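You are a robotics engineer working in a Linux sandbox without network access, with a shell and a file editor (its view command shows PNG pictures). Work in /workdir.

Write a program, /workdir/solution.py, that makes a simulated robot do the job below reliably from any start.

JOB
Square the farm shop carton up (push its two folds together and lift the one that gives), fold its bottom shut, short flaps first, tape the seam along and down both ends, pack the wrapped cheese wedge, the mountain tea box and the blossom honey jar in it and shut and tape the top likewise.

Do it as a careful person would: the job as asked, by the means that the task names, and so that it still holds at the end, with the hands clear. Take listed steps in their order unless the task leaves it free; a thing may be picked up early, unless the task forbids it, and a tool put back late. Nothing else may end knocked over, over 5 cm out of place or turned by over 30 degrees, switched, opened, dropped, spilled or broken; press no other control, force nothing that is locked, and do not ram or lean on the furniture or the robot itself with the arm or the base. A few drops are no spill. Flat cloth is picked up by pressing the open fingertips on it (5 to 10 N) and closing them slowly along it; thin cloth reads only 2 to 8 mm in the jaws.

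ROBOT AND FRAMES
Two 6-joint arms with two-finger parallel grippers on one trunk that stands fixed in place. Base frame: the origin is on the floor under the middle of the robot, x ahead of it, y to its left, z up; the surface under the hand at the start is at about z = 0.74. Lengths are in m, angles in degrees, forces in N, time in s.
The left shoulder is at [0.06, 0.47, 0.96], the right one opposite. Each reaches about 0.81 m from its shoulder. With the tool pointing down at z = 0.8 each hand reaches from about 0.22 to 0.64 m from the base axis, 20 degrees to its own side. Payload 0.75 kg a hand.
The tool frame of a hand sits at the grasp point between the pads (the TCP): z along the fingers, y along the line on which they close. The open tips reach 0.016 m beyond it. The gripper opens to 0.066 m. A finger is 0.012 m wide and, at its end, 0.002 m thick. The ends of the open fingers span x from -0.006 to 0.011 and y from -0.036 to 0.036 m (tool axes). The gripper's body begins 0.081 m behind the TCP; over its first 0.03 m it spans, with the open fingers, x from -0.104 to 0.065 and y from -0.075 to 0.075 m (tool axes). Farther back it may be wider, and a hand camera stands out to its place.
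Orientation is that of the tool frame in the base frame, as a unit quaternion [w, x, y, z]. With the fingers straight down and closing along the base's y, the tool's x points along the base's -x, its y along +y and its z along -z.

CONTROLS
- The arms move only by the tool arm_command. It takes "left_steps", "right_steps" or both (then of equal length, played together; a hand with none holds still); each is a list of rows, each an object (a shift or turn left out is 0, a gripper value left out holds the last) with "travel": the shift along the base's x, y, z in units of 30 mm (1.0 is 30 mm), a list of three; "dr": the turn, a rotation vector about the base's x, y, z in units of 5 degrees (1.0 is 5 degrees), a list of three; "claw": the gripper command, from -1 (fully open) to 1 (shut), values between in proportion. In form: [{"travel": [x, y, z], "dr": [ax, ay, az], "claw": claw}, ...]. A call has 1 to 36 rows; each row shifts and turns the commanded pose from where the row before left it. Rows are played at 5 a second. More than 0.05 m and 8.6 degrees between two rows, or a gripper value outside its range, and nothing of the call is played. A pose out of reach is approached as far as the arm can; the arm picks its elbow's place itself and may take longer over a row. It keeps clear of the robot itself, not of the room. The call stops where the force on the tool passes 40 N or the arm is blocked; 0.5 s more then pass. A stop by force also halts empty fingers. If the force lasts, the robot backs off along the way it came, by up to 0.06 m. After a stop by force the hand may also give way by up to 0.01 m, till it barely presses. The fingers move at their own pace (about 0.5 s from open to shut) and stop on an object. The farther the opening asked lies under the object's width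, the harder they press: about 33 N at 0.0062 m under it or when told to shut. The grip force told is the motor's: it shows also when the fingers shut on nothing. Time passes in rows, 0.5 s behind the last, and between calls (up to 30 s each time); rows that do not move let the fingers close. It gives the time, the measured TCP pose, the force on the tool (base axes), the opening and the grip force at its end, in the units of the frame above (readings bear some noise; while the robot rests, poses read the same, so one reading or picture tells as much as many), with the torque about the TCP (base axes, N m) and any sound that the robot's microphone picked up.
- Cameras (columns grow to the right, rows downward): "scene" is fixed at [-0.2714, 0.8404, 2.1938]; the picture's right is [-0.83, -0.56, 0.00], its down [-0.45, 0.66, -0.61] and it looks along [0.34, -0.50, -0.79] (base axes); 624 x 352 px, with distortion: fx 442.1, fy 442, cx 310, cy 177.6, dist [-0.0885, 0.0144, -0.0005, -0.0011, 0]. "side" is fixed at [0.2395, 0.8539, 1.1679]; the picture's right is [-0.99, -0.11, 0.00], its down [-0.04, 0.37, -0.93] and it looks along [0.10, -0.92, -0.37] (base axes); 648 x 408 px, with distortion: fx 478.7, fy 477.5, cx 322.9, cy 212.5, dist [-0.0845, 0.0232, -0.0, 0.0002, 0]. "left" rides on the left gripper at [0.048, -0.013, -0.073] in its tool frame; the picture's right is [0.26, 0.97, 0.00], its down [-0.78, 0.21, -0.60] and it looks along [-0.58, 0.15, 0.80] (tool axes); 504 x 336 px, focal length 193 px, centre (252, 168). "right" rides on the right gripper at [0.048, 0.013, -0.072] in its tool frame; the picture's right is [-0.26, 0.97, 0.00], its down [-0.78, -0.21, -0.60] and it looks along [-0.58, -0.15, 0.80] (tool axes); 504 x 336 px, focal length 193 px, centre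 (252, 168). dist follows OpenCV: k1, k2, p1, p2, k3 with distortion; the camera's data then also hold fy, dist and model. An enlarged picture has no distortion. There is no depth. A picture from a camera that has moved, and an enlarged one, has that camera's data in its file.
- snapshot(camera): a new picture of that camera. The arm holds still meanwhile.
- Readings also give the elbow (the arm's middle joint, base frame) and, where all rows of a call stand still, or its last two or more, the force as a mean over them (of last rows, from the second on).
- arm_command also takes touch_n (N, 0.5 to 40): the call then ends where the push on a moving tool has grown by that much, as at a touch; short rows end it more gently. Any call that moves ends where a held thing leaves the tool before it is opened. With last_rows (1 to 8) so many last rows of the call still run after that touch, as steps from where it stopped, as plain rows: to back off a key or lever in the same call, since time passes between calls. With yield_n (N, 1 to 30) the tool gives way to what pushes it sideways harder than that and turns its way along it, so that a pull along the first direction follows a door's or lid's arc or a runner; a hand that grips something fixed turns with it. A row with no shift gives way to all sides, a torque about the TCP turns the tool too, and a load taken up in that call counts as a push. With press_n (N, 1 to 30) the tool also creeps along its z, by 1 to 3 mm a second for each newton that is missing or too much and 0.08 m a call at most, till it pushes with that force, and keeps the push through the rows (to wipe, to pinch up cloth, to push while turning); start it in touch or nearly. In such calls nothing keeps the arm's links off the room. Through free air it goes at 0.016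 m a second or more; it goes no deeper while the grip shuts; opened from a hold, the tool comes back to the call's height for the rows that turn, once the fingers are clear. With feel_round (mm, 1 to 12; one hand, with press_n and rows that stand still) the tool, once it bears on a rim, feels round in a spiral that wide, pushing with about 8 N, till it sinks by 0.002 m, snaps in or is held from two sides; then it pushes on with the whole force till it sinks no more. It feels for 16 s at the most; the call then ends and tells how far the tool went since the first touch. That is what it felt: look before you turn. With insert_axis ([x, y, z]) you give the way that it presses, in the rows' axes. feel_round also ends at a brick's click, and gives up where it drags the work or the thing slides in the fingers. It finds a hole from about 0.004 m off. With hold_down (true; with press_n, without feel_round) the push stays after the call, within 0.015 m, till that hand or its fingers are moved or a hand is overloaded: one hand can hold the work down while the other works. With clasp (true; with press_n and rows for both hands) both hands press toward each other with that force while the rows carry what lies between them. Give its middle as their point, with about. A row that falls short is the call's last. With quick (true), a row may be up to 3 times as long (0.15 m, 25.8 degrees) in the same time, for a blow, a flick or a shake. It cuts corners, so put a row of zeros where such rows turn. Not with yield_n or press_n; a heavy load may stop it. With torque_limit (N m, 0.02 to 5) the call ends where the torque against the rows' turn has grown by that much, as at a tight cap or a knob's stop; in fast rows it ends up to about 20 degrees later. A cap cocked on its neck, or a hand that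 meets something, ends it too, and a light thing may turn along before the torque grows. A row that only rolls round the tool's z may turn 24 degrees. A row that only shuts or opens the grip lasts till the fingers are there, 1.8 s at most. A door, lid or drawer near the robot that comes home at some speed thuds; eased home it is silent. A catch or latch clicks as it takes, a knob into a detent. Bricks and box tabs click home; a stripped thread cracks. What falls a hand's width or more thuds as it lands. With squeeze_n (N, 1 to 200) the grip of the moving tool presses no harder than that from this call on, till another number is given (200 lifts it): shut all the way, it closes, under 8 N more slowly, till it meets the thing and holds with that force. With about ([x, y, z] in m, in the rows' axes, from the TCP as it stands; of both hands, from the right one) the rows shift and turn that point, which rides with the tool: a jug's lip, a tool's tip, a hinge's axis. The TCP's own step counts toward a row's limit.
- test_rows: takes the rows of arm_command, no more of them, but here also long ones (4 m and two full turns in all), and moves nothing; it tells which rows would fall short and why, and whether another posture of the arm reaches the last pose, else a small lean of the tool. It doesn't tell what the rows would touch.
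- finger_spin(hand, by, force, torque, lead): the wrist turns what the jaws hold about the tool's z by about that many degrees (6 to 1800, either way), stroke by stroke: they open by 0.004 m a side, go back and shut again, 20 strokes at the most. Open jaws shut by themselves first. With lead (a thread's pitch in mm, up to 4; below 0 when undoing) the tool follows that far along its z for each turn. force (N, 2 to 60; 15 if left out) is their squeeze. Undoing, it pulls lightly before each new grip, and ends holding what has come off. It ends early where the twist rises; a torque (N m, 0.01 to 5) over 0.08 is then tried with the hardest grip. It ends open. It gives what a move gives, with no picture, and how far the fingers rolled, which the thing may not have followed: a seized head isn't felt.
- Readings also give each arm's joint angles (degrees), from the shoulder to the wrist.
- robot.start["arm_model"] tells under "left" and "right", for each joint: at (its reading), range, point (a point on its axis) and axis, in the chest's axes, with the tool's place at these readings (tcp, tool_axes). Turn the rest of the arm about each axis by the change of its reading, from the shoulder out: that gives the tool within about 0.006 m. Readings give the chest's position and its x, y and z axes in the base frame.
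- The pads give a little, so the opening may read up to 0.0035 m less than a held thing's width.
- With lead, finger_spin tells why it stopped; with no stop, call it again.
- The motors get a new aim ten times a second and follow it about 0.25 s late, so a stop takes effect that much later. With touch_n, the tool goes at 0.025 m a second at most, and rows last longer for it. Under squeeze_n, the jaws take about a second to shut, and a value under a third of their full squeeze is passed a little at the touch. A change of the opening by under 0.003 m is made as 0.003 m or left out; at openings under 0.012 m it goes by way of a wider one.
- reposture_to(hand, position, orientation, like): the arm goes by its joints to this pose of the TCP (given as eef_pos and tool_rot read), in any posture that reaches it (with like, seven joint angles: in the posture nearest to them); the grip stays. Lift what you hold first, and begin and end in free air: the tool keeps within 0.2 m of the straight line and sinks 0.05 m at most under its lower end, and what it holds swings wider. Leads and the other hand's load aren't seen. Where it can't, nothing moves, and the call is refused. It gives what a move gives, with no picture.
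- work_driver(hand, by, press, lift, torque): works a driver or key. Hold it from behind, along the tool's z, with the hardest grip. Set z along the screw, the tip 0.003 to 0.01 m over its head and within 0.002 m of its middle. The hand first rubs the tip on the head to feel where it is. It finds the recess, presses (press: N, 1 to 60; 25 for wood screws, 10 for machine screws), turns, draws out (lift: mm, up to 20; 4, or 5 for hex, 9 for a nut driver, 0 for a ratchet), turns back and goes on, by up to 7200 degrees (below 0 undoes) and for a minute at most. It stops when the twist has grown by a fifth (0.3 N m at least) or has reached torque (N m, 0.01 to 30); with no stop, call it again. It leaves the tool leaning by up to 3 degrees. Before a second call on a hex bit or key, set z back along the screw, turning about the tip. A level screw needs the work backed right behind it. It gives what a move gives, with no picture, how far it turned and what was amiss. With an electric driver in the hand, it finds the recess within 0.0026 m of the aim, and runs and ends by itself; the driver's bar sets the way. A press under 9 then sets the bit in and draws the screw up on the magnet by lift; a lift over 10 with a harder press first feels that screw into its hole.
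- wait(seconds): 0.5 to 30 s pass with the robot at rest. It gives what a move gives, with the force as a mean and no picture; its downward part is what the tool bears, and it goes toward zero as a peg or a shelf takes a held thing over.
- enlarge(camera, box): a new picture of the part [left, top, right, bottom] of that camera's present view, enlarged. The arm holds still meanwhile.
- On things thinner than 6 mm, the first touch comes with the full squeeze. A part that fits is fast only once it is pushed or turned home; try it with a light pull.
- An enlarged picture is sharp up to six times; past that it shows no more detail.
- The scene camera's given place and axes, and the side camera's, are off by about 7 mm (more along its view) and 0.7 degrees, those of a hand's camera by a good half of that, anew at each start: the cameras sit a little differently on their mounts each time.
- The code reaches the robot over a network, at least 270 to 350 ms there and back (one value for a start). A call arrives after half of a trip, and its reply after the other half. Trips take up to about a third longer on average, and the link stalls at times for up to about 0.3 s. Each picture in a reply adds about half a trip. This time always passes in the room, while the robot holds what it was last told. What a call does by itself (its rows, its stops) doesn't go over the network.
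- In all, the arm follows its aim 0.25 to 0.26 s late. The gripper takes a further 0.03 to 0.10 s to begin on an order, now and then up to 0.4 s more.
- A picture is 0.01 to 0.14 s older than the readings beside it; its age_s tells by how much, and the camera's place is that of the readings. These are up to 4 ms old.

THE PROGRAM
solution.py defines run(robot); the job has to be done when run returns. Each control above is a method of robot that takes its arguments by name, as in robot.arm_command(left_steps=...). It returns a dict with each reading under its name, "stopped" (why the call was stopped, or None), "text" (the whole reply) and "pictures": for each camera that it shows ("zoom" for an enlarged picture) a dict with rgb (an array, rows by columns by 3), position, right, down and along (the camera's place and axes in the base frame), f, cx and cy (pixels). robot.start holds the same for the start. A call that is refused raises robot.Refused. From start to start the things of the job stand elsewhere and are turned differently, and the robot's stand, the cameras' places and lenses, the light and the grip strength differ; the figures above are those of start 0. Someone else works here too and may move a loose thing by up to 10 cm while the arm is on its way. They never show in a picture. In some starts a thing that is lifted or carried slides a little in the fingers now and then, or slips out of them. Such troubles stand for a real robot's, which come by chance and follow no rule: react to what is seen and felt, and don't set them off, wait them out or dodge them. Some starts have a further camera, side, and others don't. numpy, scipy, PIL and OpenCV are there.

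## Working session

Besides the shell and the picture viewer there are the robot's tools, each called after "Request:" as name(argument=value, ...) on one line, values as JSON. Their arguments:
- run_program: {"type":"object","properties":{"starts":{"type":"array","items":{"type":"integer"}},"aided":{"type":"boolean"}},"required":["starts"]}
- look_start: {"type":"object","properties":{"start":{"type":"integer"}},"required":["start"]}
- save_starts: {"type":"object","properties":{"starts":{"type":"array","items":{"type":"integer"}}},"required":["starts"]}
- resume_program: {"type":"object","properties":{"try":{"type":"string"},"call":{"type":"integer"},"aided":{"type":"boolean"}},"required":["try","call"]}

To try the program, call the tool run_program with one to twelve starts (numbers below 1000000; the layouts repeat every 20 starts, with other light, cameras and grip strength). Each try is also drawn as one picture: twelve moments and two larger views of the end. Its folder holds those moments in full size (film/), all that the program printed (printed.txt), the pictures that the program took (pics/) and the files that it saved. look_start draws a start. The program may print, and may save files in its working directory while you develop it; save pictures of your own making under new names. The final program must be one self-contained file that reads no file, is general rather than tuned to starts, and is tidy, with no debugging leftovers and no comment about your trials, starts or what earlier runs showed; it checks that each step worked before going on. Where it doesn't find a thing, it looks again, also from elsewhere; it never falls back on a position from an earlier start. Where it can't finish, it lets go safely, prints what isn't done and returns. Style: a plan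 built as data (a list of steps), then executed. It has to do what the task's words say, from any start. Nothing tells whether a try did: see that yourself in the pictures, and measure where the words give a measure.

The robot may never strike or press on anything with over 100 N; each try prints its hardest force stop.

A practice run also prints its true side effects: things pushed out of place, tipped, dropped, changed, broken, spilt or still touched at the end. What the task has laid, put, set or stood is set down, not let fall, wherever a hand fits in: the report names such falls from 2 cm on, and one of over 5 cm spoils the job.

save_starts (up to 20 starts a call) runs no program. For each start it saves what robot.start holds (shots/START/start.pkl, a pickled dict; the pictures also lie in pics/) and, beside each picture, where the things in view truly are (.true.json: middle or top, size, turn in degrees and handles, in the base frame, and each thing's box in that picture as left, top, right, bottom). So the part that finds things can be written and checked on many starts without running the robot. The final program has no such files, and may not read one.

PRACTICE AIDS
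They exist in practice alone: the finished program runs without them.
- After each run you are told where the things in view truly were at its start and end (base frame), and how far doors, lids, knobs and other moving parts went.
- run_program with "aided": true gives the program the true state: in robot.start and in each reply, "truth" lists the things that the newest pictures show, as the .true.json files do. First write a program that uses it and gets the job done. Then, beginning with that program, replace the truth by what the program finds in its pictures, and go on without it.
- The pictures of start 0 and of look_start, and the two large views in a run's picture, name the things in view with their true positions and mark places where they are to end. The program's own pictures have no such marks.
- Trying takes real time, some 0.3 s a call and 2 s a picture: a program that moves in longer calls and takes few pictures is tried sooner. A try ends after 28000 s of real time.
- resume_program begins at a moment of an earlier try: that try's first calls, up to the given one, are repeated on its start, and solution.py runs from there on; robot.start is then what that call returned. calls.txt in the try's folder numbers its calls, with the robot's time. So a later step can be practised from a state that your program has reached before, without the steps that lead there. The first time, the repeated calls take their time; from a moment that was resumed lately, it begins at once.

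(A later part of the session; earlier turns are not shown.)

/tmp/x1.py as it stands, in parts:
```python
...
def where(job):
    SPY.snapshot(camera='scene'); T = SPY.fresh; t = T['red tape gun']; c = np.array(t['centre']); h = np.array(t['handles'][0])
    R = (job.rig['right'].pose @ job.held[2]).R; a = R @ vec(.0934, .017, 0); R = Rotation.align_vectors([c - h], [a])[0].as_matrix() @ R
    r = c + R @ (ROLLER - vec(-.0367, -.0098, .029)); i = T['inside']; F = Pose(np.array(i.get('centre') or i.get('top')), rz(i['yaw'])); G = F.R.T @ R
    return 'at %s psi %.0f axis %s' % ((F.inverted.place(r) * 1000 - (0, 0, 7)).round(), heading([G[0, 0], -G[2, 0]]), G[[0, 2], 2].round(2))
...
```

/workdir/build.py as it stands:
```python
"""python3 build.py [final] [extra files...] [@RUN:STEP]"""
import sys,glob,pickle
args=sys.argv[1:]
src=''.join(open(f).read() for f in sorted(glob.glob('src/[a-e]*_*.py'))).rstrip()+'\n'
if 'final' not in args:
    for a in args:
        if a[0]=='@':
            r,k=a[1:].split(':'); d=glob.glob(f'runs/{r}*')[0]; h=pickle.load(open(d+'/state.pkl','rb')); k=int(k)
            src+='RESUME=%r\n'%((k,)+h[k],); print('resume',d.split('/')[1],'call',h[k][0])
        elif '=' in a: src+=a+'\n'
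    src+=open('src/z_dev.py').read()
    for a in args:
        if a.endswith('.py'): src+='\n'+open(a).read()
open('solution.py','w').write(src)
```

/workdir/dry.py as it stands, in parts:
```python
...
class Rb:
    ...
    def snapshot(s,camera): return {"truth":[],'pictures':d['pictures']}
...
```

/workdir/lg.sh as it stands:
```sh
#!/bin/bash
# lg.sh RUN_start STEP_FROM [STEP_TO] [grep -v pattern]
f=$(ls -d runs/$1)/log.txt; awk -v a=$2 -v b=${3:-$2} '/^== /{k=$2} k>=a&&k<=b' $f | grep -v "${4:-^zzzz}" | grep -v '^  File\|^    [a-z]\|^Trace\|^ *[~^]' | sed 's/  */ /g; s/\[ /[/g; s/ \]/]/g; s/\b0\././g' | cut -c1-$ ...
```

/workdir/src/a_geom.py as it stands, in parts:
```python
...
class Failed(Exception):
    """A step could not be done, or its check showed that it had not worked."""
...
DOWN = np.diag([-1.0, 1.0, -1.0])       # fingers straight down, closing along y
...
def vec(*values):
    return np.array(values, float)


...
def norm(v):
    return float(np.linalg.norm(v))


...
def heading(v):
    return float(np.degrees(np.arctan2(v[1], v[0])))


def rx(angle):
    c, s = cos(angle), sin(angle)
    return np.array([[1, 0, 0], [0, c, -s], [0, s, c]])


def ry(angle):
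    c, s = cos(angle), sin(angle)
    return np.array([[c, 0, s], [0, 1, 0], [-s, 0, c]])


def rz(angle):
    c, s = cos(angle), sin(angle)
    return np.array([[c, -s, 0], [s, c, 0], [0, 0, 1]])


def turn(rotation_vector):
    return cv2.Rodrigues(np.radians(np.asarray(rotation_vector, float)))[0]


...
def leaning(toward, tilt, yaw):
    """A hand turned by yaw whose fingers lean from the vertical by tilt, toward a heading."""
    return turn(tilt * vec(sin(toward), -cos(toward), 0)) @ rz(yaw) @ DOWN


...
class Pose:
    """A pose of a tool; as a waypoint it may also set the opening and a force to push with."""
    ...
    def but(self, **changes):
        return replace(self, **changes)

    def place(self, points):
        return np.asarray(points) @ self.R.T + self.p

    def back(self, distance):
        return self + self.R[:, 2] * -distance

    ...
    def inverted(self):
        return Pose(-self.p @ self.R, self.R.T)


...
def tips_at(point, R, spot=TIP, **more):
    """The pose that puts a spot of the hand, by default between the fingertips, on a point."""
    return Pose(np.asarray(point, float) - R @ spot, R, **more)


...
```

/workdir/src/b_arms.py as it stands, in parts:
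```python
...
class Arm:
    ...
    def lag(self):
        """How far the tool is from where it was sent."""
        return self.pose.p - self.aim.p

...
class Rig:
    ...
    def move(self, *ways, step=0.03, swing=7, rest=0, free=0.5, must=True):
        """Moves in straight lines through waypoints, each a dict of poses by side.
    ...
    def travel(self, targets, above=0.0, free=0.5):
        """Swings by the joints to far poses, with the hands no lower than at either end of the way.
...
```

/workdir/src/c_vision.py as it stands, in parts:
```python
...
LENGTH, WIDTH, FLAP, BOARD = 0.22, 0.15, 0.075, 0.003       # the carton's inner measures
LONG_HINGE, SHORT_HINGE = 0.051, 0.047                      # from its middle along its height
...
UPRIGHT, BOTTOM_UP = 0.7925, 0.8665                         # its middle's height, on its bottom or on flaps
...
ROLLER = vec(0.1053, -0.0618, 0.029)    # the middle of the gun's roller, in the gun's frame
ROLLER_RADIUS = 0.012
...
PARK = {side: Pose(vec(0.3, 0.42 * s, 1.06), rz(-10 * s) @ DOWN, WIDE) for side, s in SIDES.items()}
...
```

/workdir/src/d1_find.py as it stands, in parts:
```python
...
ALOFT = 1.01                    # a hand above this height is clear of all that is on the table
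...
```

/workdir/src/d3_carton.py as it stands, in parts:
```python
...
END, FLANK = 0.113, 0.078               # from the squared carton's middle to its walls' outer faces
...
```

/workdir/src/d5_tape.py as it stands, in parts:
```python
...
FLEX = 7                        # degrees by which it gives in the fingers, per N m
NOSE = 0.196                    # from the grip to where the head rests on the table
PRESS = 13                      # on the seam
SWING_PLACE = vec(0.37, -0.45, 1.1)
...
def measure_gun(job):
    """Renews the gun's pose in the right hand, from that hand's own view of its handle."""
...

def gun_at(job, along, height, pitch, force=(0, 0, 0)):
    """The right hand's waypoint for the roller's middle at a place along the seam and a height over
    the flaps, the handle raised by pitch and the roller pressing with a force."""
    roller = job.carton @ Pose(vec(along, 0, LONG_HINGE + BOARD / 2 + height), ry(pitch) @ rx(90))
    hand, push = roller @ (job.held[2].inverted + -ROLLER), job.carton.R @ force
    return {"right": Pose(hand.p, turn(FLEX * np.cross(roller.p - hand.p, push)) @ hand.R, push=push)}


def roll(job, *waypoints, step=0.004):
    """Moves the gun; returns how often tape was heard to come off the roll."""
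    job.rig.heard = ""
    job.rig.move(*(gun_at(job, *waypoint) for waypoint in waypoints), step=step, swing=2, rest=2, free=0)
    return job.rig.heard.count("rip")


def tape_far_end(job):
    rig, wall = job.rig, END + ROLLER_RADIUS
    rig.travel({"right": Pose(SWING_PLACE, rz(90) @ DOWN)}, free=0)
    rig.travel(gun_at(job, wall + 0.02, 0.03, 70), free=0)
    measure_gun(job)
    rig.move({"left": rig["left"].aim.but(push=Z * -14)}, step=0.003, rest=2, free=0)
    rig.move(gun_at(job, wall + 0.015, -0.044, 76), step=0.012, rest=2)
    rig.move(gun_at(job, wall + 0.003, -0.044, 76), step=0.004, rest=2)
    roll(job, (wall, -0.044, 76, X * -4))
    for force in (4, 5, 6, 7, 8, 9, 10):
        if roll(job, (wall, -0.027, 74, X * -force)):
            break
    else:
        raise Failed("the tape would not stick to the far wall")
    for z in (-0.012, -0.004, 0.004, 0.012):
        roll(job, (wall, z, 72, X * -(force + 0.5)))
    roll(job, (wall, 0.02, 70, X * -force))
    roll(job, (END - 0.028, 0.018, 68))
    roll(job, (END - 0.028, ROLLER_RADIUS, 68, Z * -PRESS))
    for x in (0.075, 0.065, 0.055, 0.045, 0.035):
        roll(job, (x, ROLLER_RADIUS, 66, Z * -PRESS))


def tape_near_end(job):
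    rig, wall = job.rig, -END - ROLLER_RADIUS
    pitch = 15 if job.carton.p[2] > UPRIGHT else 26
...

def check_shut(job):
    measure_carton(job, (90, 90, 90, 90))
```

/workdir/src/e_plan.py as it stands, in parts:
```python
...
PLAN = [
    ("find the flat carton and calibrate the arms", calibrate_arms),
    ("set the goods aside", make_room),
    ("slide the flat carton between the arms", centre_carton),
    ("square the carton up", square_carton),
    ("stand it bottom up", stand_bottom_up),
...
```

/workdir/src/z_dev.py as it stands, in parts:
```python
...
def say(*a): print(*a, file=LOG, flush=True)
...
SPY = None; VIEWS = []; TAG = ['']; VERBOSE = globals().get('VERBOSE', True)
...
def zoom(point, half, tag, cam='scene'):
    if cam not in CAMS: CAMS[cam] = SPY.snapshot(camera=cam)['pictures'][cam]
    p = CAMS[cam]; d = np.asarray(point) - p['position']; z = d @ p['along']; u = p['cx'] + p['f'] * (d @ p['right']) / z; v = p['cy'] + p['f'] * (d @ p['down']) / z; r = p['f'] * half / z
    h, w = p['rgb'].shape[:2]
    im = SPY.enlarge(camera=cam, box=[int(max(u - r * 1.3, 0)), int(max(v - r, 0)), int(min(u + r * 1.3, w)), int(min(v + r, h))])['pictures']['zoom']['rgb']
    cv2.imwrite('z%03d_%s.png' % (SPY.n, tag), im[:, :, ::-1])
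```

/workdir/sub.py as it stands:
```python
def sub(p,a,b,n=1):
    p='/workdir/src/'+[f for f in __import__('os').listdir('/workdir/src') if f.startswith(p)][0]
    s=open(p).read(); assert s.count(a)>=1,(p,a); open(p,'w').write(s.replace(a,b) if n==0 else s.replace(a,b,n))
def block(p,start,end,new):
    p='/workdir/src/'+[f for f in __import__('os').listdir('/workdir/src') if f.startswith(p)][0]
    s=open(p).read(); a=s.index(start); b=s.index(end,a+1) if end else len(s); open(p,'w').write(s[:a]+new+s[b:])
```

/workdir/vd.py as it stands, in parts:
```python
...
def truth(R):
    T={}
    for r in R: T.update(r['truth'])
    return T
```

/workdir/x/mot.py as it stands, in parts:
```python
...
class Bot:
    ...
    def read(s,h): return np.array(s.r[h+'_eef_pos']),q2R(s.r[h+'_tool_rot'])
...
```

```bash
cd /workdir; python3 - <<'EOF'
s=open('/tmp/x1.py').read()
s=s[:s.index('def go(')]+'''
def gun2(job, y, tilt, along, height, pitch, force=(0, 0, 0)):
    roller = job.carton @ Pose(vec(along, y, LONG_HINGE + BOARD / 2 + height), rx(tilt) @ ry(pitch) @ rx(90))
    hand, push = roller @ (job.held[2].inverted + -ROLLER), job.carton.R @ force
    return {"right": Pose(hand.p, turn(FLEX * np.cross(roller.p - hand.p, push)) @ hand.R, push=push)}
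def go(job, y, tilt, *ways, step=.004):
    job.rig.heard = ''
    job.rig.move(*(gun2(job, y, tilt, *w) for w in ways), step=step, swing=2, rest=2, free=0)
    return job.rig.heard
def probe(job):
    rig, wall = job.rig, END + ROLLER_RADIUS
    rig.travel({"right": Pose(SWING_PLACE, rz(90) @ DOWN)}, free=0)
    rig.travel(gun_at(job, .08, 0.04, 68), free=0)
    measure_gun(job)
    x = .088; there = True
    P = lambda x: np.interp(x, (-.085, 0, .035), (42, 62, 66))
    # tilt > 0: the -y end is low
    for tilt, y, f in ((4, .011, 8), (-4, .011, 8), (-4, -.009, 8), (4, -.009, 8), (4, .031, 8), (4, .021, 8), (-4, -.02, 8), (4, .011, 2), (4, .011, 4), (4, .011, 6), (0, 0, 8), (0, -.008, 8), (0, .008, 8)):
        if x < .02 and there:
            left = rig["left"].aim.but(push=np.zeros(3)); there = False
            rig.move({"left": left.back(0.025)}, {"left": left + job.carton.R @ vec(-0.01, 0.15, 0.05)}, step=0.015, free=0)
        if x < -.08: break
        go(job, y, tilt, (x, .024, P(x)), step=.012)
        h = go(job, y, tilt, (x, .013, P(x)), (x, .012, P(x), Z * -f)); d = 0
        while 'rip' not in h and d < .026:
            d += .007; h = go(job, y, tilt, (x - d, .012, P(x - d), Z * -f))
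        say('tilt', tilt, 'y', y, 'f', f, 'x %.3f d %.3f' % (x, d), 'M', np.round(SPY.last['right_moment'], 1), where(job), h)
        go(job, y, tilt, (x - d, .024, P(x - d)), step=.008)
        if 'rip' in h: x -= d
    zoom(job.carton.place((0, 0, .05)), .14, 'end')
PLAN[9] = ('probe', probe); LAST = 9
'''
open('/tmp/x1.py','w').write(s)
EOF
python3 build.py /tmp/x1.py @055_start10:9
```

```text
resume 055_start10 call 166
```

Request:
resume_program(try="055_start10", call=166, aided=true)

```text
start 10: the program ran to its end; ended at 638 s after 86 calls; force stops 0; side effects: parcel back bottom is still touched; parcel front bottom is still touched; parcel gun is still touched; picture: runs/062_start10/film.png
truly, at the start (base frame, m): farm shop carton middle [0.375, -0.125, 0.742], turned -90.0 degrees; wrapped cheese wedge middle [0.377, 0.276, 0.76], turned -153.0 degrees; farm shop carton inside top [0.33, -0.125, 0.818], turned -90.0 degrees; mountain tea box middle [0.527, 0.107, 0.76], turned -171.0 degrees; blossom honey jar middle [0.384, 0.109, 0.771], turned -175.0 degrees; farm shop carton left bottom flap middle [0.29, -0.09, 0.748], turned to 0.0 degrees (shut 90.0, open 0.0); farm shop carton left wall middle [0.375, -0.09, 0.748], turned to 2.0 degrees (shut 90.0, open 0.0); farm shop carton front bottom flap middle [0.286, -0.125, 0.742], turned to 0.0 degrees (shut 90.0, open 0.0); farm shop carton left top flap middle [0.46, -0.09, 0.748], turned to 0.0 degrees (shut 90.0, open 0.0); farm shop carton front top flap middle [0.464, -0.125, 0.742], turned to 0.0 degrees (shut 90.0, open 0.0); farm shop carton back bottom flap middle [0.286, -0.275, 0.751], turned to 0.0 degrees (shut 90.0, open 0.0); farm shop carton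 back wall middle [0.375, -0.275, 0.751], turned to 178.0 degrees (shut 90.0, open 0.0); farm shop carton right bottom flap middle [0.29, -0.31, 0.744], turned to -0.0 degrees (shut 90.0, open 0.0); farm shop carton right wall middle [0.375, -0.31, 0.744], turned to 2.0 degrees (shut 90.0, open 0.0); farm shop carton back top flap middle [0.464, -0.275, 0.751], turned to 0.0 degrees (shut 90.0, open 0.0); farm shop carton right top flap middle [0.46, -0.31, 0.744], turned to -0.0 degrees (shut 90.0, open 0.0)
truly, at the end (base frame, m): farm shop carton middle [0.334, -0.089, 0.866], turned -19.0 degrees; wrapped cheese wedge middle [0.57, 0.25, 0.76], turned 0.0 degrees; farm shop carton inside top [0.359, -0.016, 0.911], turned -19.0 degrees; mountain tea box middle [0.255, 0.196, 0.76], turned -90.0 degrees; blossom honey jar middle [0.574, 0.151, 0.771], turned -178.0 degrees; farm shop carton left bottom flap middle [0.287, 0.01, 0.911], turned to 93.7 degrees (shut 90.0, open 0.0); farm shop carton left wall middle [0.25, 0.021, 0.866], turned to 92.4 degrees (shut 90.0, open 0.0); farm shop carton back bottom flap middle [0.366, 0.022, 0.917], turned to 90.4 degrees (shut 90.0, open 0.0); farm shop carton front bottom flap middle [0.347, -0.053, 0.917], turned to 90.5 degrees (shut 90.0, open 0.0); red tape gun middle [0.383, -0.023, 1.095], turned -23.0 degrees; farm shop carton back wall middle [0.378, 0.058, 0.866], turned to 87.6 degrees (shut 90.0, open 0.0); farm shop carton right bottom flap middle [0.426, -0.041, 0.909], turned to 96.3 degrees (shut 90.0, open 0.0); farm shop carton left top flap middle [0.25, 0.021, 0.782], turned to -0.0 degrees (shut 90.0, open 0.0); farm shop carton back top flap middle [0.378, 0.059, 0.778], turned to -0.9 degrees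 (shut 90.0, open 0.0); farm shop carton front top flap middle [0.335, -0.088, 0.778], turned to 2.1 degrees (shut 90.0, open 0.0); farm shop carton right wall middle [0.462, -0.052, 0.866], turned to 92.4 degrees (shut 90.0, open 0.0)
truly, parts that move: farm shop carton left bottom flap turns from 90 (shut) to 0 (open) degrees: 0 at the start, 0 to 93.7 on the way, 93.7 at the end; farm shop carton left wall turns from 90 (shut) to 0 (open) degrees: 2 at the start, 2 to 92.4 on the way, 92.4 at the end; farm shop carton front bottom flap turns from 90 (shut) to 0 (open) degrees: 0 at the start, 0 to 90.5 on the way, 90.5 at the end; farm shop carton left top flap turns from 90 (shut) to 0 (open) degrees: 0 at the start, 0 to 0 on the way, -0 at the end; farm shop carton front top flap turns from 90 (shut) to 0 (open) degrees: 0 at the start, 0 to 2.1 on the way, 2.1 at the end; farm shop carton back bottom flap turns from 90 (shut) to 0 (open) degrees: 0 at the start, 0 to 90.4 on the way, 90.4 at the end; farm shop carton back wall turns from 90 (shut) to 0 (open) degrees: 178 at the start, 87.6 to 178 on the way, 87.6 at the end; farm shop carton right bottom flap turns from 90 (shut) to 0 (open) degrees: -0 at the start, -0 to 96.3 on the way, 96.3 at the end
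calls 252
```

```bash
cd /workdir; ./lg.sh 062_start10 9 9 TEXT | sed 's/, -\?\.0\b//g'; ls runs/062_start10
```

```text
== 9 probe (call 166)
 GUN c170 roller(tool) [.157 .035 .123] droop 43 err mm [4. 10. -.] [3. 11. -2.]
tilt 4 y .011 f 8 x .088 d .000 M [.2 -.4 .1] at [87. -1. 12.] psi 68 axis [.02 -.06] : rip
tilt -4 y .011 f 8 x .088 d .000 M [-.4 -.3 .] at [92. 6. 12.] psi 67 axis [.01 .06] : rip
tilt -4 y -.009 f 8 x .088 d .028 M [-. -.4 .1] at [73. -18. 12.] psi 64 axis [.01 .09] 
tilt 4 y -.009 f 8 x .088 d .028 M [-.3 -.3 .] at [73. -21. 12.] psi 65 axis [.02 -.05] 
tilt 4 y .031 f 8 x .088 d .000 M [.3 -.6 .] at [92. 22. 11.] psi 67 axis [.01 -.06] : rip
tilt 4 y .021 f 8 x .088 d .000 M [.3 -.5 .] at [88. 9. 11.] psi 68 axis [.01 -.05] : rip
tilt -4 y -.02 f 8 x .088 d .028 M [-.4 -.1 .1] at [73. -39. 13.] psi 64 axis [-.01 .12] 
tilt 4 y .011 f 2 x .088 d .000 M [.1 -.2 .] at [91. 2. 11.] psi 67 axis [.01 -.06] : rip
tilt 4 y .011 f 4 x .088 d .007 M [.2 -.3 .1] at [88. -1. 11.] psi 67 axis [.01 -.05] : rip
tilt 4 y .011 f 6 x .081 d .021 M [-.1 -.2 .] at [70. -2. 11.] psi 66 axis [.02 -.05] : rip
tilt 0 y 0 f 8 x .060 d .028 M [-. -.3 .1] at [45. -13. 11.] psi 65 axis [.01 .02] 
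tilt 0 y -.008 f 8 x .060 d .028 M [-.2 -.2 .] at [47. -23. 12.] psi 64 axis [.01 .03] 
tilt 0 y .008 f 8 x .060 d .028 M [.1 -.4 .1] at [46. -8. 12.] psi 65 axis [-. .05] 
calls.txt
film
film.png
log.txt
pics
printed.txt
solution.py
state.pkl
views.pkl
z252_end.png
```

View /workdir/runs/062_start10/z252_end.png

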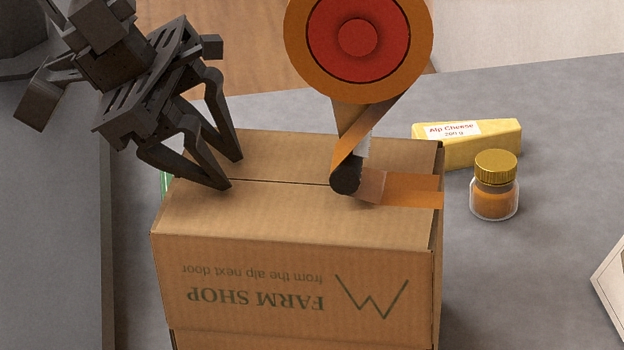

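```bash
cd /workdir; grep TEXT runs/062_start10/log.txt | tr '\n' ' ' | sed "s/TEXT None {'heard': //g; s/  */ /g"; echo; sed -n '168,254p' runs/062_start10/calls.txt | cut -c1-40 | awk '{printf "%s %s %s; ", $1,$2,substr($3,1,5)}'
```

```text
 c172 'rip'} c176 'rip'} c196 'rip'} c200 'rip'} c212 'rip'} c217 'rip'} c224 'rip'} 
168 505.4 s; 169 512.3 s; 170 512.6 s; 171 514.6 s; 172 516.8 s; 173 517.1 s; 174 518.9 s; 175 520.9 s; 176 523.1 s; 177 523.4 s; 178 525.2 s; 179 526.8 s; 180 529.0 s; 181 530.7 s; 182 532.3 s; 183 533.9 s; 184 535.5 s; 185 535.8 s; 186 537.6 s; 187 539.6 s; 188 541.8 s; 189 543.5 s; 190 545.1 s; 191 546.8 s; 192 548.4 s; 193 548.6 s; 194 550.4 s; 195 552.6 s; 196 554.8 s; 197 555.1 s; 198 556.9 s; 199 558.3 s; 200 560.5 s; 201 560.8 s; 202 562.6 s; 203 564.6 s; 204 566.8 s; 205 568.4 s; 206 570.0 s; 207 571.6 s; 208 573.2 s; 209 573.5 s; 210 575.3 s; 211 577.3 s; 212 579.3 s; 213 579.6 s; 214 581.4 s; 215 582.8 s; 216 584.8 s; 217 586.4 s; 218 586.7 s; 219 588.5 s; 220 589.9 s; 221 592.1 s; 222 593.7 s; 223 595.3 s; 224 596.9 s; 225 597.2 s; 226 599.0 s; 227 600.6 s; 228 602.8 s; 229 604.5 s; 230 606.1 s; 231 607.7 s; 232 609.5 s; 233 609.8 s; 234 611.6 s; 235 613.4 s; 236 615.6 s; 237 617.2 s; 238 618.9 s; 239 620.5 s; 240 622.3 s; 241 622.6 s; 242 624.3 s; 243 626.1 s; 244 628.3 s; 245 630.0 s; 246 631.5 s; 247 633.2 s; 248 635.0 s; 249 635.3 s; 250 637.0 s; 251 637.3 s; 252 637.8 s; 
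```

```bash
cd /workdir
cat > /tmp/ed.py <<'EOF'
from sub import *
block('d5','def gun_at','def check_shut','''def gun_at(job, along, height, pitch, force=(0, 0, 0)):
    """The right hand's waypoint for the roller's middle at a place along the seam and a height over
    the flaps, the handle raised by pitch and the roller pressing with a force."""
    roller = job.carton @ Pose(vec(along, job.lane, LONG_HINGE + BOARD / 2 + height), ry(pitch) @ rx(90))
    hand, push = roller @ (job.held[2].inverted + -ROLLER), job.carton.R @ force
    return {"right": Pose(hand.p, turn(FLEX * np.cross(roller.p - hand.p, push)) @ hand.R, push=push)}


def roll(job, *waypoints, step=0.004):
    """Moves the gun; returns how often tape was heard to come off the roll."""
    job.rig.heard = ""
    job.rig.move(*(gun_at(job, *waypoint) for waypoint in waypoints), step=step, swing=2, rest=2, free=0)
    return job.rig.heard.count("rip")


def on_seam(along, press=PRESS, lift=0.0):
    return along, ROLLER_RADIUS + lift, np.interp(along, (-0.11, -0.08, 0, 0.035, 0.09), (35, 42, 62, 66, 76)), Z * -press


def tape_far_end(job):
    rig, wall = job.rig, END + ROLLER_RADIUS
    job.lane = 0.013
    rig.travel({"right": Pose(SWING_PLACE, rz(90) @ DOWN)}, free=0)
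    rig.travel(gun_at(job, wall + 0.02, 0.03, 70), free=0)
    measure_gun(job)
    rig.move(gun_at(job, wall + 0.015, -0.044, 76), step=0.012, rest=2)
    rig.move(gun_at(job, wall + 0.003, -0.044, 76), step=0.004, rest=2)
    for force in (4, 5, 6, 7, 8):
        if roll(job, (wall, -0.04, 76, X * -force)):
            break
    else:
        raise Failed("the tape would not stick to the far wall")
    for z in (-0.03, -0.02, -0.01):
        roll(job, (wall, z, 76, X * -(force + 1.5)))
    roll(job, (wall, -0.005, 76), (wall, ROLLER_RADIUS + 0.01, 76))
    for along in np.arange(0.11, 0.06, -0.007):
        roll(job, on_seam(along, 0, 0.01))
        roll(job, on_seam(along, 0), on_seam(along))
        if rig["right"].lag[2] > -0.008:
            break
        roll(job, on_seam(along, 0, 0.01), step=0.008)
    for x in np.arange(along - 0.01, 0.03, -0.01):
        roll(job, on_seam(x))


def tape_near_end(job):
    rig, wall = job.rig, -END - ROLLER_RADIUS
    pitch = 15 if job.carton.p[2] > UPRIGHT else 26
    left = rig["left"].aim.but(push=np.zeros(3))
    rig.move({"left": left.back(0.025)}, {"left": left + job.carton.R @ vec(-0.01, 0.15, 0.05)}, step=0.015, free=0)
    hold = job.carton @ tips_at((0.08, 0.012, LONG_HINGE + BOARD / 2), leaning(-70, 35, -160), opening=0.03)
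    for x in np.linspace(0.025, -0.085, 12):
        roll(job, on_seam(x))
    rig.travel({"left": hold + job.carton.R @ vec(0, 0.12, 0.07)}, free=0)
    rig.move({"left": hold + Z * 0.05}, {"left": hold + Z * 0.01}, rest=2)
    rig.move({"left": hold.but(push=Z * -14)}, step=0.003, rest=2, free=0)
    for x in (-0.095, -0.105, -0.113):
        roll(job, on_seam(x))
    roll(job, (-END - 0.005, ROLLER_RADIUS, 33, Z * -3), (wall - 0.01, 0.005, 28), (wall - 0.008, -0.014, pitch))
    measure_gun(job)
    for force in (4, 6, 8, 10, 12, 14):
        if roll(job, (wall, -0.014, pitch, X * force)):
            break
    else:
        raise Failed("the tape would not stick to the near wall")
    for z in (-0.026, -0.038, -0.05):
        roll(job, (wall, z, pitch, X * (force + 1)))
    for tipped in (45, 52, 58, 64):
        roll(job, (wall, -0.05, tipped, X * 2))
        if "snap" in rig.heard:
            break
    else:
        raise Failed("the tape was not cut")
    rig.move(gun_at(job, wall - 0.025, -0.03, 50), gun_at(job, wall - 0.025, 0.06, 50), step=0.01, free=0)
    rig.move({"left": hold + Z * 0.06}, step=0.015, free=0)
    rig.travel({"left": PARK["left"]}, above=ALOFT)


''')
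sub('d5','PRESS = 13 ','PRESS = 10 ')
EOF
python3 /tmp/ed.py
cat > /tmp/w.py <<'EOF'
VERBOSE = False
def where(job):
    SPY.snapshot(camera='scene'); T = SPY.fresh; t = T['red tape gun']; c = np.array(t['centre']); h = np.array(t['handles'][0])
    R = (job.rig['right'].pose @ job.held[2]).R; a = R @ vec(.0934, .017, 0); R = Rotation.align_vectors([c - h], [a])[0].as_matrix() @ R
    r = c + R @ (ROLLER - vec(-.0367, -.0098, .029)); i = SPY.truth['inside']; F = Pose(np.array(i.get('centre') or i.get('top')), rz(i['yaw'])); G = F.R.T @ R
    return 'at %s psi %.0f ax %s C %s %d' % ((F.inverted.place(r) * 1000 - (0, 0, 7)).round().astype(int), heading([G[0, 0], -G[2, 0]]), (G[[0, 2], 2] * 57).round().astype(int), (F.p[:2] * 1000).round().astype(int), i['yaw'])
def roll(job, *w, step=.004):
    job.rig.heard = ""
    job.rig.move(*(gun_at(job, *x) for x in w), step=step, swing=2, rest=2, free=0); h = job.rig.heard; v = np.hstack(w[-1]); a = job.rig['right']
    say('c%d' % SPY.n, '%.0f %.0f f%.1f' % (v[0] * 1000, v[1] * 1000, norm(v[3:])), 'ez %.0f' % (a.lag[2] * 1000), 'M %.1f' % SPY.last['right_moment'][1], 'w%.0f' % (a.opening * 1000), where(job), h)
    return h.count('rip')
EOF
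cat > /tmp/x1.py <<'EOF'
def shot(job):
    top = job.carton.place((0, 0, .05)); zoom(top, .16, 'end')
PLAN[12] = ('shot', lambda job: (check_shut(job), shot(job))); LAST = 12
EOF
python3 build.py /tmp/w.py /tmp/x1.py @055_start10:9
```

```text
resume 055_start10 call 166
```

Request:
resume_program(try="055_start10", call=166, aided=true)

```text
start 10: the program ran to its end; ended at 646 s after 103 calls; force stops 0; side effects: parcel left is still touched; parcel left top is still touched; parcel gun is still touched; parcel right is still touched; picture: runs/063_start10/film.png
truly, at the start (base frame, m): farm shop carton middle [0.375, -0.125, 0.742], turned -90.0 degrees; wrapped cheese wedge middle [0.377, 0.276, 0.76], turned -153.0 degrees; farm shop carton inside top [0.33, -0.125, 0.818], turned -90.0 degrees; mountain tea box middle [0.527, 0.107, 0.76], turned -171.0 degrees; blossom honey jar middle [0.384, 0.109, 0.771], turned -175.0 degrees; farm shop carton left bottom flap middle [0.29, -0.09, 0.748], turned to 0.0 degrees (shut 90.0, open 0.0); farm shop carton left wall middle [0.375, -0.09, 0.748], turned to 2.0 degrees (shut 90.0, open 0.0); farm shop carton front bottom flap middle [0.286, -0.125, 0.742], turned to 0.0 degrees (shut 90.0, open 0.0); farm shop carton left top flap middle [0.46, -0.09, 0.748], turned to 0.0 degrees (shut 90.0, open 0.0); farm shop carton front top flap middle [0.464, -0.125, 0.742], turned to 0.0 degrees (shut 90.0, open 0.0); farm shop carton back bottom flap middle [0.286, -0.275, 0.751], turned to 0.0 degrees (shut 90.0, open 0.0); farm shop carton back wall middle [0.375, -0.275, 0.751], turned to 178.0 degrees (shut 90.0, open 0.0); farm shop carton right bottom flap middle [0.29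, -0.31, 0.744], turned to -0.0 degrees (shut 90.0, open 0.0); farm shop carton right wall middle [0.375, -0.31, 0.744], turned to 2.0 degrees (shut 90.0, open 0.0); farm shop carton back top flap middle [0.464, -0.275, 0.751], turned to 0.0 degrees (shut 90.0, open 0.0); farm shop carton right top flap middle [0.46, -0.31, 0.744], turned to -0.0 degrees (shut 90.0, open 0.0)
truly, at the end (base frame, m): farm shop carton middle [0.297, -0.045, 0.866], turned 4.0 degrees; wrapped cheese wedge middle [0.57, 0.25, 0.76], turned 0.0 degrees; farm shop carton inside top [0.291, 0.031, 0.911], turned 4.0 degrees; mountain tea box middle [0.255, 0.196, 0.76], turned -90.0 degrees; blossom honey jar middle [0.574, 0.151, 0.771], turned -178.0 degrees; farm shop carton right bottom flap middle [0.365, 0.037, 0.909], turned to 96.4 degrees (shut 90.0, open 0.0); red tape gun middle [0.172, 0.053, 1.004], turned -20.0 degrees; farm shop carton front bottom flap middle [0.294, -0.007, 0.917], turned to 90.5 degrees (shut 90.0, open 0.0); farm shop carton right top flap middle [0.403, 0.04, 0.782], turned to 0.1 degrees (shut 90.0, open 0.0); farm shop carton left bottom flap middle [0.218, 0.026, 0.911], turned to 92.9 degrees (shut 90.0, open 0.0); farm shop carton back bottom flap middle [0.29, 0.07, 0.917], turned to 89.8 degrees (shut 90.0, open 0.0); farm shop carton left wall middle [0.18, 0.023, 0.866], turned to 89.4 degrees (shut 90.0, open 0.0); farm shop carton front top flap middle [0.297, -0.045, 0.778], turned to 0.7 degrees (shut 90.0, open 0.0); farm shop carton back wall middle [0.287, 0.108, 0.866], turned to 90.6 degrees (shut 90.0, open 0.0); farm shop carton back top flap middle [0.287, 0.109, 0.778], turned to -1.0 degrees (shut 90.0, open 0.0); farm shop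 carton left top flap middle [0.18, 0.023, 0.782], turned to 0.3 degrees (shut 90.0, open 0.0)
truly, parts that move: farm shop carton left bottom flap turns from 90 (shut) to 0 (open) degrees: 0 at the start, 0 to 93.7 on the way, 92.9 at the end; farm shop carton left wall turns from 90 (shut) to 0 (open) degrees: 2 at the start, 2 to 92.5 on the way, 89.4 at the end; farm shop carton front bottom flap turns from 90 (shut) to 0 (open) degrees: 0 at the start, 0 to 90.5 on the way, 90.5 at the end; farm shop carton left top flap turns from 90 (shut) to 0 (open) degrees: 0 at the start, 0 to 0.3 on the way, 0.3 at the end; farm shop carton front top flap turns from 90 (shut) to 0 (open) degrees: 0 at the start, 0 to 5.7 on the way, 0.7 at the end; farm shop carton back bottom flap turns from 90 (shut) to 0 (open) degrees: 0 at the start, 0 to 90.4 on the way, 89.8 at the end; farm shop carton back wall turns from 90 (shut) to 0 (open) degrees: 178 at the start, 87.6 to 178 on the way, 90.6 at the end; farm shop carton right bottom flap turns from 90 (shut) to 0 (open) degrees: -0 at the start, -0 to 96.4 on the way, 96.4 at the end
FAILED 10 tape the bottom's seam and near end Failed('the tape would not stick to the near wall')
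calls 269
```

```bash
cd /workdir; ./lg.sh 063_start10 9 12 "TEXT None" ; ls runs/063_start10
```

```text
== 9 tape the bottom's far end (call 166)
 GUN c170 roller(tool) [.158 .035 .12] droop 42 err mm [3. 10. -1.] [3. 12. -1.]
c173 125 -40 f4.0 ez 4 M -.7 w20 at [122 6 -37] psi 78 ax [1 -1] C [359 -16] -19 
c175 125 -40 f5.0 ez 4 M -.8 w20 at [123 8 -37] psi 78 ax [2 -1] C [359 -16] -19 
c177 125 -40 f6.0 ez 3 M -.8 w20 at [122 10 -37] psi 79 ax [1 -1] C [354 -18] -18 
c179 125 -40 f7.0 ez 3 M -1.2 w20 at [121 11 -37] psi 80 ax [2 -1] C [353 -18] -19 : rip
c181 125 -30 f8.5 ez 2 M -1.4 w20 at [121 12 -29] psi 80 ax [3 -1] C [352 -19] -19 
c183 125 -20 f8.5 ez 3 M -1.1 w20 at [124 11 -18] psi 80 ax [2 -1] C [351 -19] -19 : rip
c185 125 -10 f8.5 ez 3 M -1.1 w20 at [121 12 -9] psi 80 ax [2 -1] C [351 -19] -19 
c187 125 22 f0.0 ez -1 M .0 w19 at [143 11 21] psi 73 ax [0 -1] C [353 -18] -19 
c189 110 22 f0.0 ez -7 M .4 w19 at [125 11 16] psi 75 ax [0 0] C [353 -18] -19 
c191 110 12 f10.0 ez -19 M .1 w19 at [121 9 -6] psi 76 ax [1 0] C [353 -18] -19 
c193 110 22 f0.0 ez 2 M -.0 w19 at [127 14 24] psi 74 ax [1 -1] C [353 -18] -19 
c195 103 22 f0.0 ez -4 M .4 w19 at [116 12 18] psi 75 ax [1 0] C [353 -18] -19 
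c197 103 12 f10.0 ez -19 M .0 w19 at [124 5 -7] psi 75 ax [1 1] C [352 -18] -19 
c199 103 22 f0.0 ez -3 M -.0 w19 at [115 14 19] psi 75 ax [1 -1] C [353 -18] -19 
c201 96 22 f0.0 ez -5 M .3 w19 at [111 11 18] psi 75 ax [1 0] C [353 -18] -19 
c203 96 12 f10.0 ez -17 M -.2 w19 at [124 1 -4] psi 74 ax [1 1] C [352 -18] -19 
c205 96 22 f0.0 ez 1 M -.1 w19 at [112 12 24] psi 74 ax [1 0] C [352 -18] -19 
c207 89 22 f0.0 ez -3 M .4 w19 at [105 14 19] psi 74 ax [1 0] C [352 -18] -19 
c209 89 12 f10.0 ez -7 M -.4 w19 at [114 14 5] psi 73 ax [1 -1] C [352 -19] -19 : rip
c211 79 12 f10.0 ez -24 M -.3 w20 at [123 1 -8] psi 70 ax [1 2] C [352 -19] -19 
c213 69 12 f10.0 ez -23 M -.6 w20 at [123 -2 -8] psi 67 ax [1 2] C [351 -19] -19 : rip
c215 59 12 f10.0 ez -22 M -.8 w20 at [123 -1 -5] psi 64 ax [1 2] C [349 -21] -19 
c217 49 12 f10.0 ez -22 M -.9 w21 at [124 -2 -3] psi 61 ax [1 3] C [346 -22] -19 
c219 39 12 f10.0 ez -23 M -1.0 w22 at [123 -1 -3] psi 58 ax [1 3] C [345 -22] -19 
== 10 tape the bottom's seam and near end (call 220)
c222 25 12 f10.0 ez -21 M -.5 w19 at [127 -31 -22] psi 63 ax [-8 2] C [286 15] -10 
c224 15 12 f10.0 ez -17 M -.5 w19 at [130 -33 -22] psi 61 ax [-9 2] C [281 18] -9 
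c226 5 12 f10.0 ez -16 M -.9 w19 at [130 -34 -19] psi 59 ax [-9 2] C [278 19] -9 
c228 -5 12 f10.0 ez -12 M -1.0 w19 at [132 -35 -17] psi 57 ax [-9 2] C [276 19] -9 
c230 -15 12 f10.0 ez -7 M -1.4 w20 at [132 -38 -12] psi 53 ax [-10 2] C [272 22] -7 
c232 -25 12 f10.0 ez -4 M -1.4 w22 at [133 -40 -6] psi 48 ax [-11 1] C [268 25] -6 
c234 -35 12 f10.0 ez -1 M -1.5 w22 at [133 -44 -2] psi 45 ax [-13 2] C [264 28] -5 : snap
c236 -45 12 f10.0 ez 1 M -1.9 w22 at [134 -44 2] psi 42 ax [-13 2] C [261 29] -4 
c238 -55 12 f10.0 ez 2 M -2.0 w24 at [135 -45 9] psi 37 ax [-14 3] C [256 30] -4 
c240 -65 12 f10.0 ez 5 M -1.7 w27 at [134 -45 16] psi 33 ax [-15 2] C [252 31] -3 
c242 -75 12 f10.0 ez 8 M -1.8 w29 at [136 -39 25] psi 28 ax [-14 2] C [246 31] -3 
c244 -85 12 f10.0 ez 9 M -1.8 w32 at [136 -31 33] psi 23 ax [-13 3] C [240 31] -4 
c249 -95 12 f10.0 ez 3 M -1.7 w34 at [130 -44 35] psi 21 ax [-17 3] C [244 32] -3 
c251 -105 12 f10.0 ez 5 M -1.8 w34 at [120 -40 42] psi 18 ax [-17 3] C [245 32] -3 
c253 -113 12 f10.0 ez -1 M -.3 w20 at [-52 -34 12] psi 41 ax [-29 5] C [291 31] 4 
c255 -133 -14 f0.0 ez 11 M -.1 w18 at [-58 -28 12] psi 13 ax [-29 0] C [291 31] 4 
 GUN c257 roller(tool) [.181 .035 .087] droop 30 err mm [-. 15. -3.] [2. 19. -2.]
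c258 -125 -14 f4.0 ez 1 M -.1 w18 at [-21 -10 12] psi 9 ax [-21 1] C [291 31] 4 
c260 -125 -14 f6.0 ez 0 M .3 w18 at [-16 -14 13] psi 9 ax [-22 1] C [291 31] 4 
c262 -125 -14 f8.0 ez 2 M .4 w18 at [-9 -14 12] psi 9 ax [-22 0] C [291 31] 4 
c264 -125 -14 f10.0 ez 3 M .6 w18 at [-4 -16 12] psi 10 ax [-22 0] C [291 31] 4 
c266 -125 -14 f12.0 ez 4 M .5 w18 at [0 -19 12] psi 10 ax [-22 0] C [291 31] 4 
c268 -125 -14 f14.0 ez 5 M .5 w18 at [4 -21 11] psi 11 ax [-22 0] C [291 31] 4 
<run_path>.Failed: the tape would not stick to the near wall

calls.txt
film
film.png
log.txt
pics
printed.txt
solution.py
state.pkl
views.pkl
```

```bash
cd /workdir
cp /tmp/w.py x/w.py
cat > /tmp/ed.py <<'EOF'
from sub import *
sub('d5','(-0.11, -0.08, 0, 0.035, 0.09), (35, 42, 62, 66, 76))','(-0.11, -0.08, 0, 0.035), (35, 42, 62, 66))')
block('d5','''    for along in np.arange(0.11, 0.06''','''def tape_near_end''','''    for along in np.arange(0.096, 0.05, -0.007):
        roll(job, on_seam(along, 0, 0.01))
        roll(job, on_seam(along, 0), on_seam(along))
        if rig["right"].lag[2] > -0.01:
            roll(job, on_seam(along - 0.014))
            if rig["right"].lag[2] > -0.01:
                break
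        roll(job, on_seam(along, 0, 0.01), step=0.008)
    else:
        raise Failed("the roller would not stay on the seam")
    for x in np.arange(along - 0.024, 0.03, -0.01):
        roll(job, on_seam(x))


''')
sub('d5','for force in (4, 5, 6, 7, 8):','for force in (5, 6, 7, 8):')
sub('d5','for z in (-0.03, -0.02, -0.01):','for z in (-0.02, -0.01):')
EOF
python3 /tmp/ed.py; python3 build.py x/w.py /tmp/x1.py @055_start10:9
```

```text
resume 055_start10 call 166
```

Request:
resume_program(try="055_start10", call=166, aided=true)

```text
start 10: the program ran to its end; ended at 620 s after 79 calls; force stops 0; side effects: parcel back bottom is still touched; parcel gun is still touched; picture: runs/064_start10/film.png
truly, at the start (base frame, m): farm shop carton middle [0.375, -0.125, 0.742], turned -90.0 degrees; wrapped cheese wedge middle [0.377, 0.276, 0.76], turned -153.0 degrees; farm shop carton inside top [0.33, -0.125, 0.818], turned -90.0 degrees; mountain tea box middle [0.527, 0.107, 0.76], turned -171.0 degrees; blossom honey jar middle [0.384, 0.109, 0.771], turned -175.0 degrees; farm shop carton left bottom flap middle [0.29, -0.09, 0.748], turned to 0.0 degrees (shut 90.0, open 0.0); farm shop carton left wall middle [0.375, -0.09, 0.748], turned to 2.0 degrees (shut 90.0, open 0.0); farm shop carton front bottom flap middle [0.286, -0.125, 0.742], turned to 0.0 degrees (shut 90.0, open 0.0); farm shop carton left top flap middle [0.46, -0.09, 0.748], turned to 0.0 degrees (shut 90.0, open 0.0); farm shop carton front top flap middle [0.464, -0.125, 0.742], turned to 0.0 degrees (shut 90.0, open 0.0); farm shop carton back bottom flap middle [0.286, -0.275, 0.751], turned to 0.0 degrees (shut 90.0, open 0.0); farm shop carton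 back wall middle [0.375, -0.275, 0.751], turned to 178.0 degrees (shut 90.0, open 0.0); farm shop carton right bottom flap middle [0.29, -0.31, 0.744], turned to -0.0 degrees (shut 90.0, open 0.0); farm shop carton right wall middle [0.375, -0.31, 0.744], turned to 2.0 degrees (shut 90.0, open 0.0); farm shop carton back top flap middle [0.464, -0.275, 0.751], turned to 0.0 degrees (shut 90.0, open 0.0); farm shop carton right top flap middle [0.46, -0.31, 0.744], turned to -0.0 degrees (shut 90.0, open 0.0)
truly, at the end (base frame, m): farm shop carton middle [0.333, -0.092, 0.866], turned -19.0 degrees; wrapped cheese wedge middle [0.57, 0.25, 0.76], turned 0.0 degrees; farm shop carton inside top [0.358, -0.02, 0.911], turned -19.0 degrees; mountain tea box middle [0.255, 0.196, 0.76], turned -90.0 degrees; blossom honey jar middle [0.574, 0.151, 0.771], turned -178.0 degrees; farm shop carton right bottom flap middle [0.424, -0.044, 0.909], turned to 96.1 degrees (shut 90.0, open 0.0); farm shop carton back bottom flap middle [0.365, 0.019, 0.917], turned to 90.5 degrees (shut 90.0, open 0.0); farm shop carton right wall middle [0.461, -0.055, 0.866], turned to 92.3 degrees (shut 90.0, open 0.0); red tape gun middle [0.138, 0.044, 1.004], turned -40.0 degrees; farm shop carton front bottom flap middle [0.345, -0.056, 0.917], turned to 90.3 degrees (shut 90.0, open 0.0); farm shop carton back wall middle [0.377, 0.055, 0.866], turned to 87.7 degrees (shut 90.0, open 0.0); farm shop carton left bottom flap middle [0.286, 0.007, 0.91], turned to 94.6 degrees (shut 90.0, open 0.0); farm shop carton right top flap middle [0.461, -0.055, 0.781], turned to 0.0 degrees (shut 90.0, open 0.0); farm shop carton back top flap middle [0.378, 0.057, 0.778], turned to -2.7 degrees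 (shut 90.0, open 0.0); farm shop carton front top flap middle [0.334, -0.09, 0.778], turned to 3.4 degrees (shut 90.0, open 0.0); farm shop carton left wall middle [0.249, 0.018, 0.866], turned to 92.3 degrees (shut 90.0, open 0.0)
truly, parts that move: farm shop carton left bottom flap turns from 90 (shut) to 0 (open) degrees: 0 at the start, 0 to 94.6 on the way, 94.6 at the end; farm shop carton left wall turns from 90 (shut) to 0 (open) degrees: 2 at the start, 2 to 92.4 on the way, 92.3 at the end; farm shop carton front bottom flap turns from 90 (shut) to 0 (open) degrees: 0 at the start, 0 to 90.5 on the way, 90.3 at the end; farm shop carton left top flap turns from 90 (shut) to 0 (open) degrees: 0 at the start, 0 to 0 on the way, -0 at the end; farm shop carton front top flap turns from 90 (shut) to 0 (open) degrees: 0 at the start, 0 to 4.6 on the way, 3.4 at the end; farm shop carton back bottom flap turns from 90 (shut) to 0 (open) degrees: 0 at the start, 0 to 90.5 on the way, 90.5 at the end; farm shop carton back wall turns from 90 (shut) to 0 (open) degrees: 178 at the start, 87.6 to 178 on the way, 87.7 at the end; farm shop carton right bottom flap turns from 90 (shut) to 0 (open) degrees: -0 at the start, -0 to 96.3 on the way, 96.1 at the end
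FAILED 10 tape the bottom's seam and near end Failed('the tape would not stick to the near wall')
calls 245
```

```bash
cd /workdir; ./lg.sh 064_start10 9 12 "TEXT None" ; ls runs/064_start10
```

```text
== 9 tape the bottom's far end (call 166)
 GUN c170 roller(tool) [.158 .035 .121] droop 42 err mm [4. 10. .] [4. 12. -.]
c173 125 -40 f5.0 ez 4 M -.8 w20 at [122 6 -37] psi 78 ax [1 -1] C [358 -17] -19 : rip
c175 125 -20 f6.5 ez 2 M -1.1 w20 at [122 9 -19] psi 79 ax [2 -1] C [356 -18] -19 : rip
c177 125 -10 f6.5 ez 1 M -.9 w20 at [122 10 -10] psi 79 ax [2 -1] C [356 -18] -19 : rip
c179 125 22 f0.0 ez 4 M -.1 w19 at [137 12 25] psi 74 ax [0 -1] C [357 -18] -19 
c181 96 22 f0.0 ez -5 M .4 w19 at [103 10 18] psi 66 ax [0 0] C [357 -18] -19 
c183 96 12 f10.0 ez -3 M -.6 w19 at [105 10 11] psi 65 ax [1 -1] C [357 -18] -19 : rip
c185 82 12 f10.0 ez -5 M -.5 w20 at [106 9 11] psi 63 ax [2 0] C [357 -18] -19 
c187 72 12 f10.0 ez -6 M -.8 w20 at [105 5 11] psi 62 ax [2 1] C [357 -18] -19 
c189 62 12 f10.0 ez -4 M -.2 w20 at [77 8 12] psi 64 ax [2 0] C [357 -18] -19 : rip
c191 52 12 f10.0 ez -3 M -.3 w20 at [66 11 12] psi 64 ax [2 0] C [357 -18] -19 : rip
c193 42 12 f10.0 ez -4 M -.1 w20 at [58 8 12] psi 64 ax [1 0] C [357 -18] -19 
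c195 32 12 f10.0 ez -3 M -.3 w20 at [46 9 12] psi 64 ax [1 0] C [357 -18] -19 : rip
== 10 tape the bottom's seam and near end (call 196)
c198 25 12 f10.0 ez -3 M -.3 w20 at [37 5 12] psi 63 ax [1 0] C [357 -16] -19 
c200 15 12 f10.0 ez -3 M -.3 w20 at [30 6 12] psi 62 ax [1 0] C [357 -16] -19 : rip
c202 5 12 f10.0 ez -2 M -.3 w20 at [17 5 12] psi 61 ax [1 0] C [357 -16] -19 : rip
c204 -5 12 f10.0 ez -2 M -.4 w20 at [5 5 12] psi 60 ax [1 0] C [357 -16] -19 
c206 -15 12 f10.0 ez -2 M -.3 w20 at [-9 5 12] psi 59 ax [1 0] C [357 -16] -19 : rip
c208 -25 12 f10.0 ez -3 M -.4 w20 at [-20 6 11] psi 56 ax [2 0] C [357 -15] -19 
c210 -35 12 f10.0 ez -3 M -.5 w20 at [-24 4 11] psi 53 ax [1 1] C [357 -15] -19 : rip
c212 -45 12 f10.0 ez -3 M -.5 w20 at [-37 4 11] psi 51 ax [2 1] C [357 -15] -19 
c214 -55 12 f10.0 ez -3 M -.6 w20 at [-46 4 11] psi 49 ax [2 1] C [357 -15] -19 : rip
c216 -65 12 f10.0 ez -1 M -.5 w20 at [-60 6 12] psi 47 ax [2 0] C [358 -15] -19 : rip
c218 -75 12 f10.0 ez -0 M -.5 w20 at [-73 6 12] psi 45 ax [1 1] C [358 -15] -19 
c220 -85 12 f10.0 ez -0 M -.6 w20 at [-83 7 11] psi 43 ax [1 1] C [358 -15] -19 : rip
c225 -95 12 f10.0 ez 1 M -.6 w20 at [-93 12 11] psi 41 ax [1 1] C [356 -20] -19 : rip
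c227 -105 12 f10.0 ez 1 M -.7 w20 at [-102 12 12] psi 38 ax [2 1] C [356 -20] -19 
c229 -113 12 f10.0 ez -0 M -.7 w20 at [-109 11 11] psi 37 ax [1 1] C [356 -20] -19 
c231 -133 -14 f0.0 ez 5 M .6 w19 at [-137 6 -21] psi 20 ax [-2 -1] C [356 -20] -19 
 GUN c233 roller(tool) [.147 .035 .143] droop 49 err mm [13. 17. .] [9. 4. -7.]
c234 -125 -14 f4.0 ez 5 M .3 w19 at [-128 -15 -8] psi 17 ax [-8 -1] C [356 -20] -19 
c236 -125 -14 f6.0 ez 2 M .8 w19 at [-128 -17 -9] psi 16 ax [-8 -1] C [356 -20] -19 
c238 -125 -14 f8.0 ez 3 M .8 w19 at [-128 -17 -6] psi 15 ax [-8 -1] C [358 -19] -19 
c240 -125 -14 f10.0 ez 5 M .3 w19 at [-118 -55 9] psi 11 ax [-20 -1] C [358 -20] -19 
c242 -125 -14 f12.0 ez 4 M .4 w19 at [-114 -57 10] psi 10 ax [-21 -1] C [358 -20] -19 : snap
c244 -125 -14 f14.0 ez 4 M .5 w19 at [-106 -59 12] psi 10 ax [-21 -2] C [358 -20] -19 
<run_path>.Failed: the tape would not stick to the near wall

calls.txt
film
film.png
log.txt
pics
printed.txt
solution.py
state.pkl
views.pkl
```

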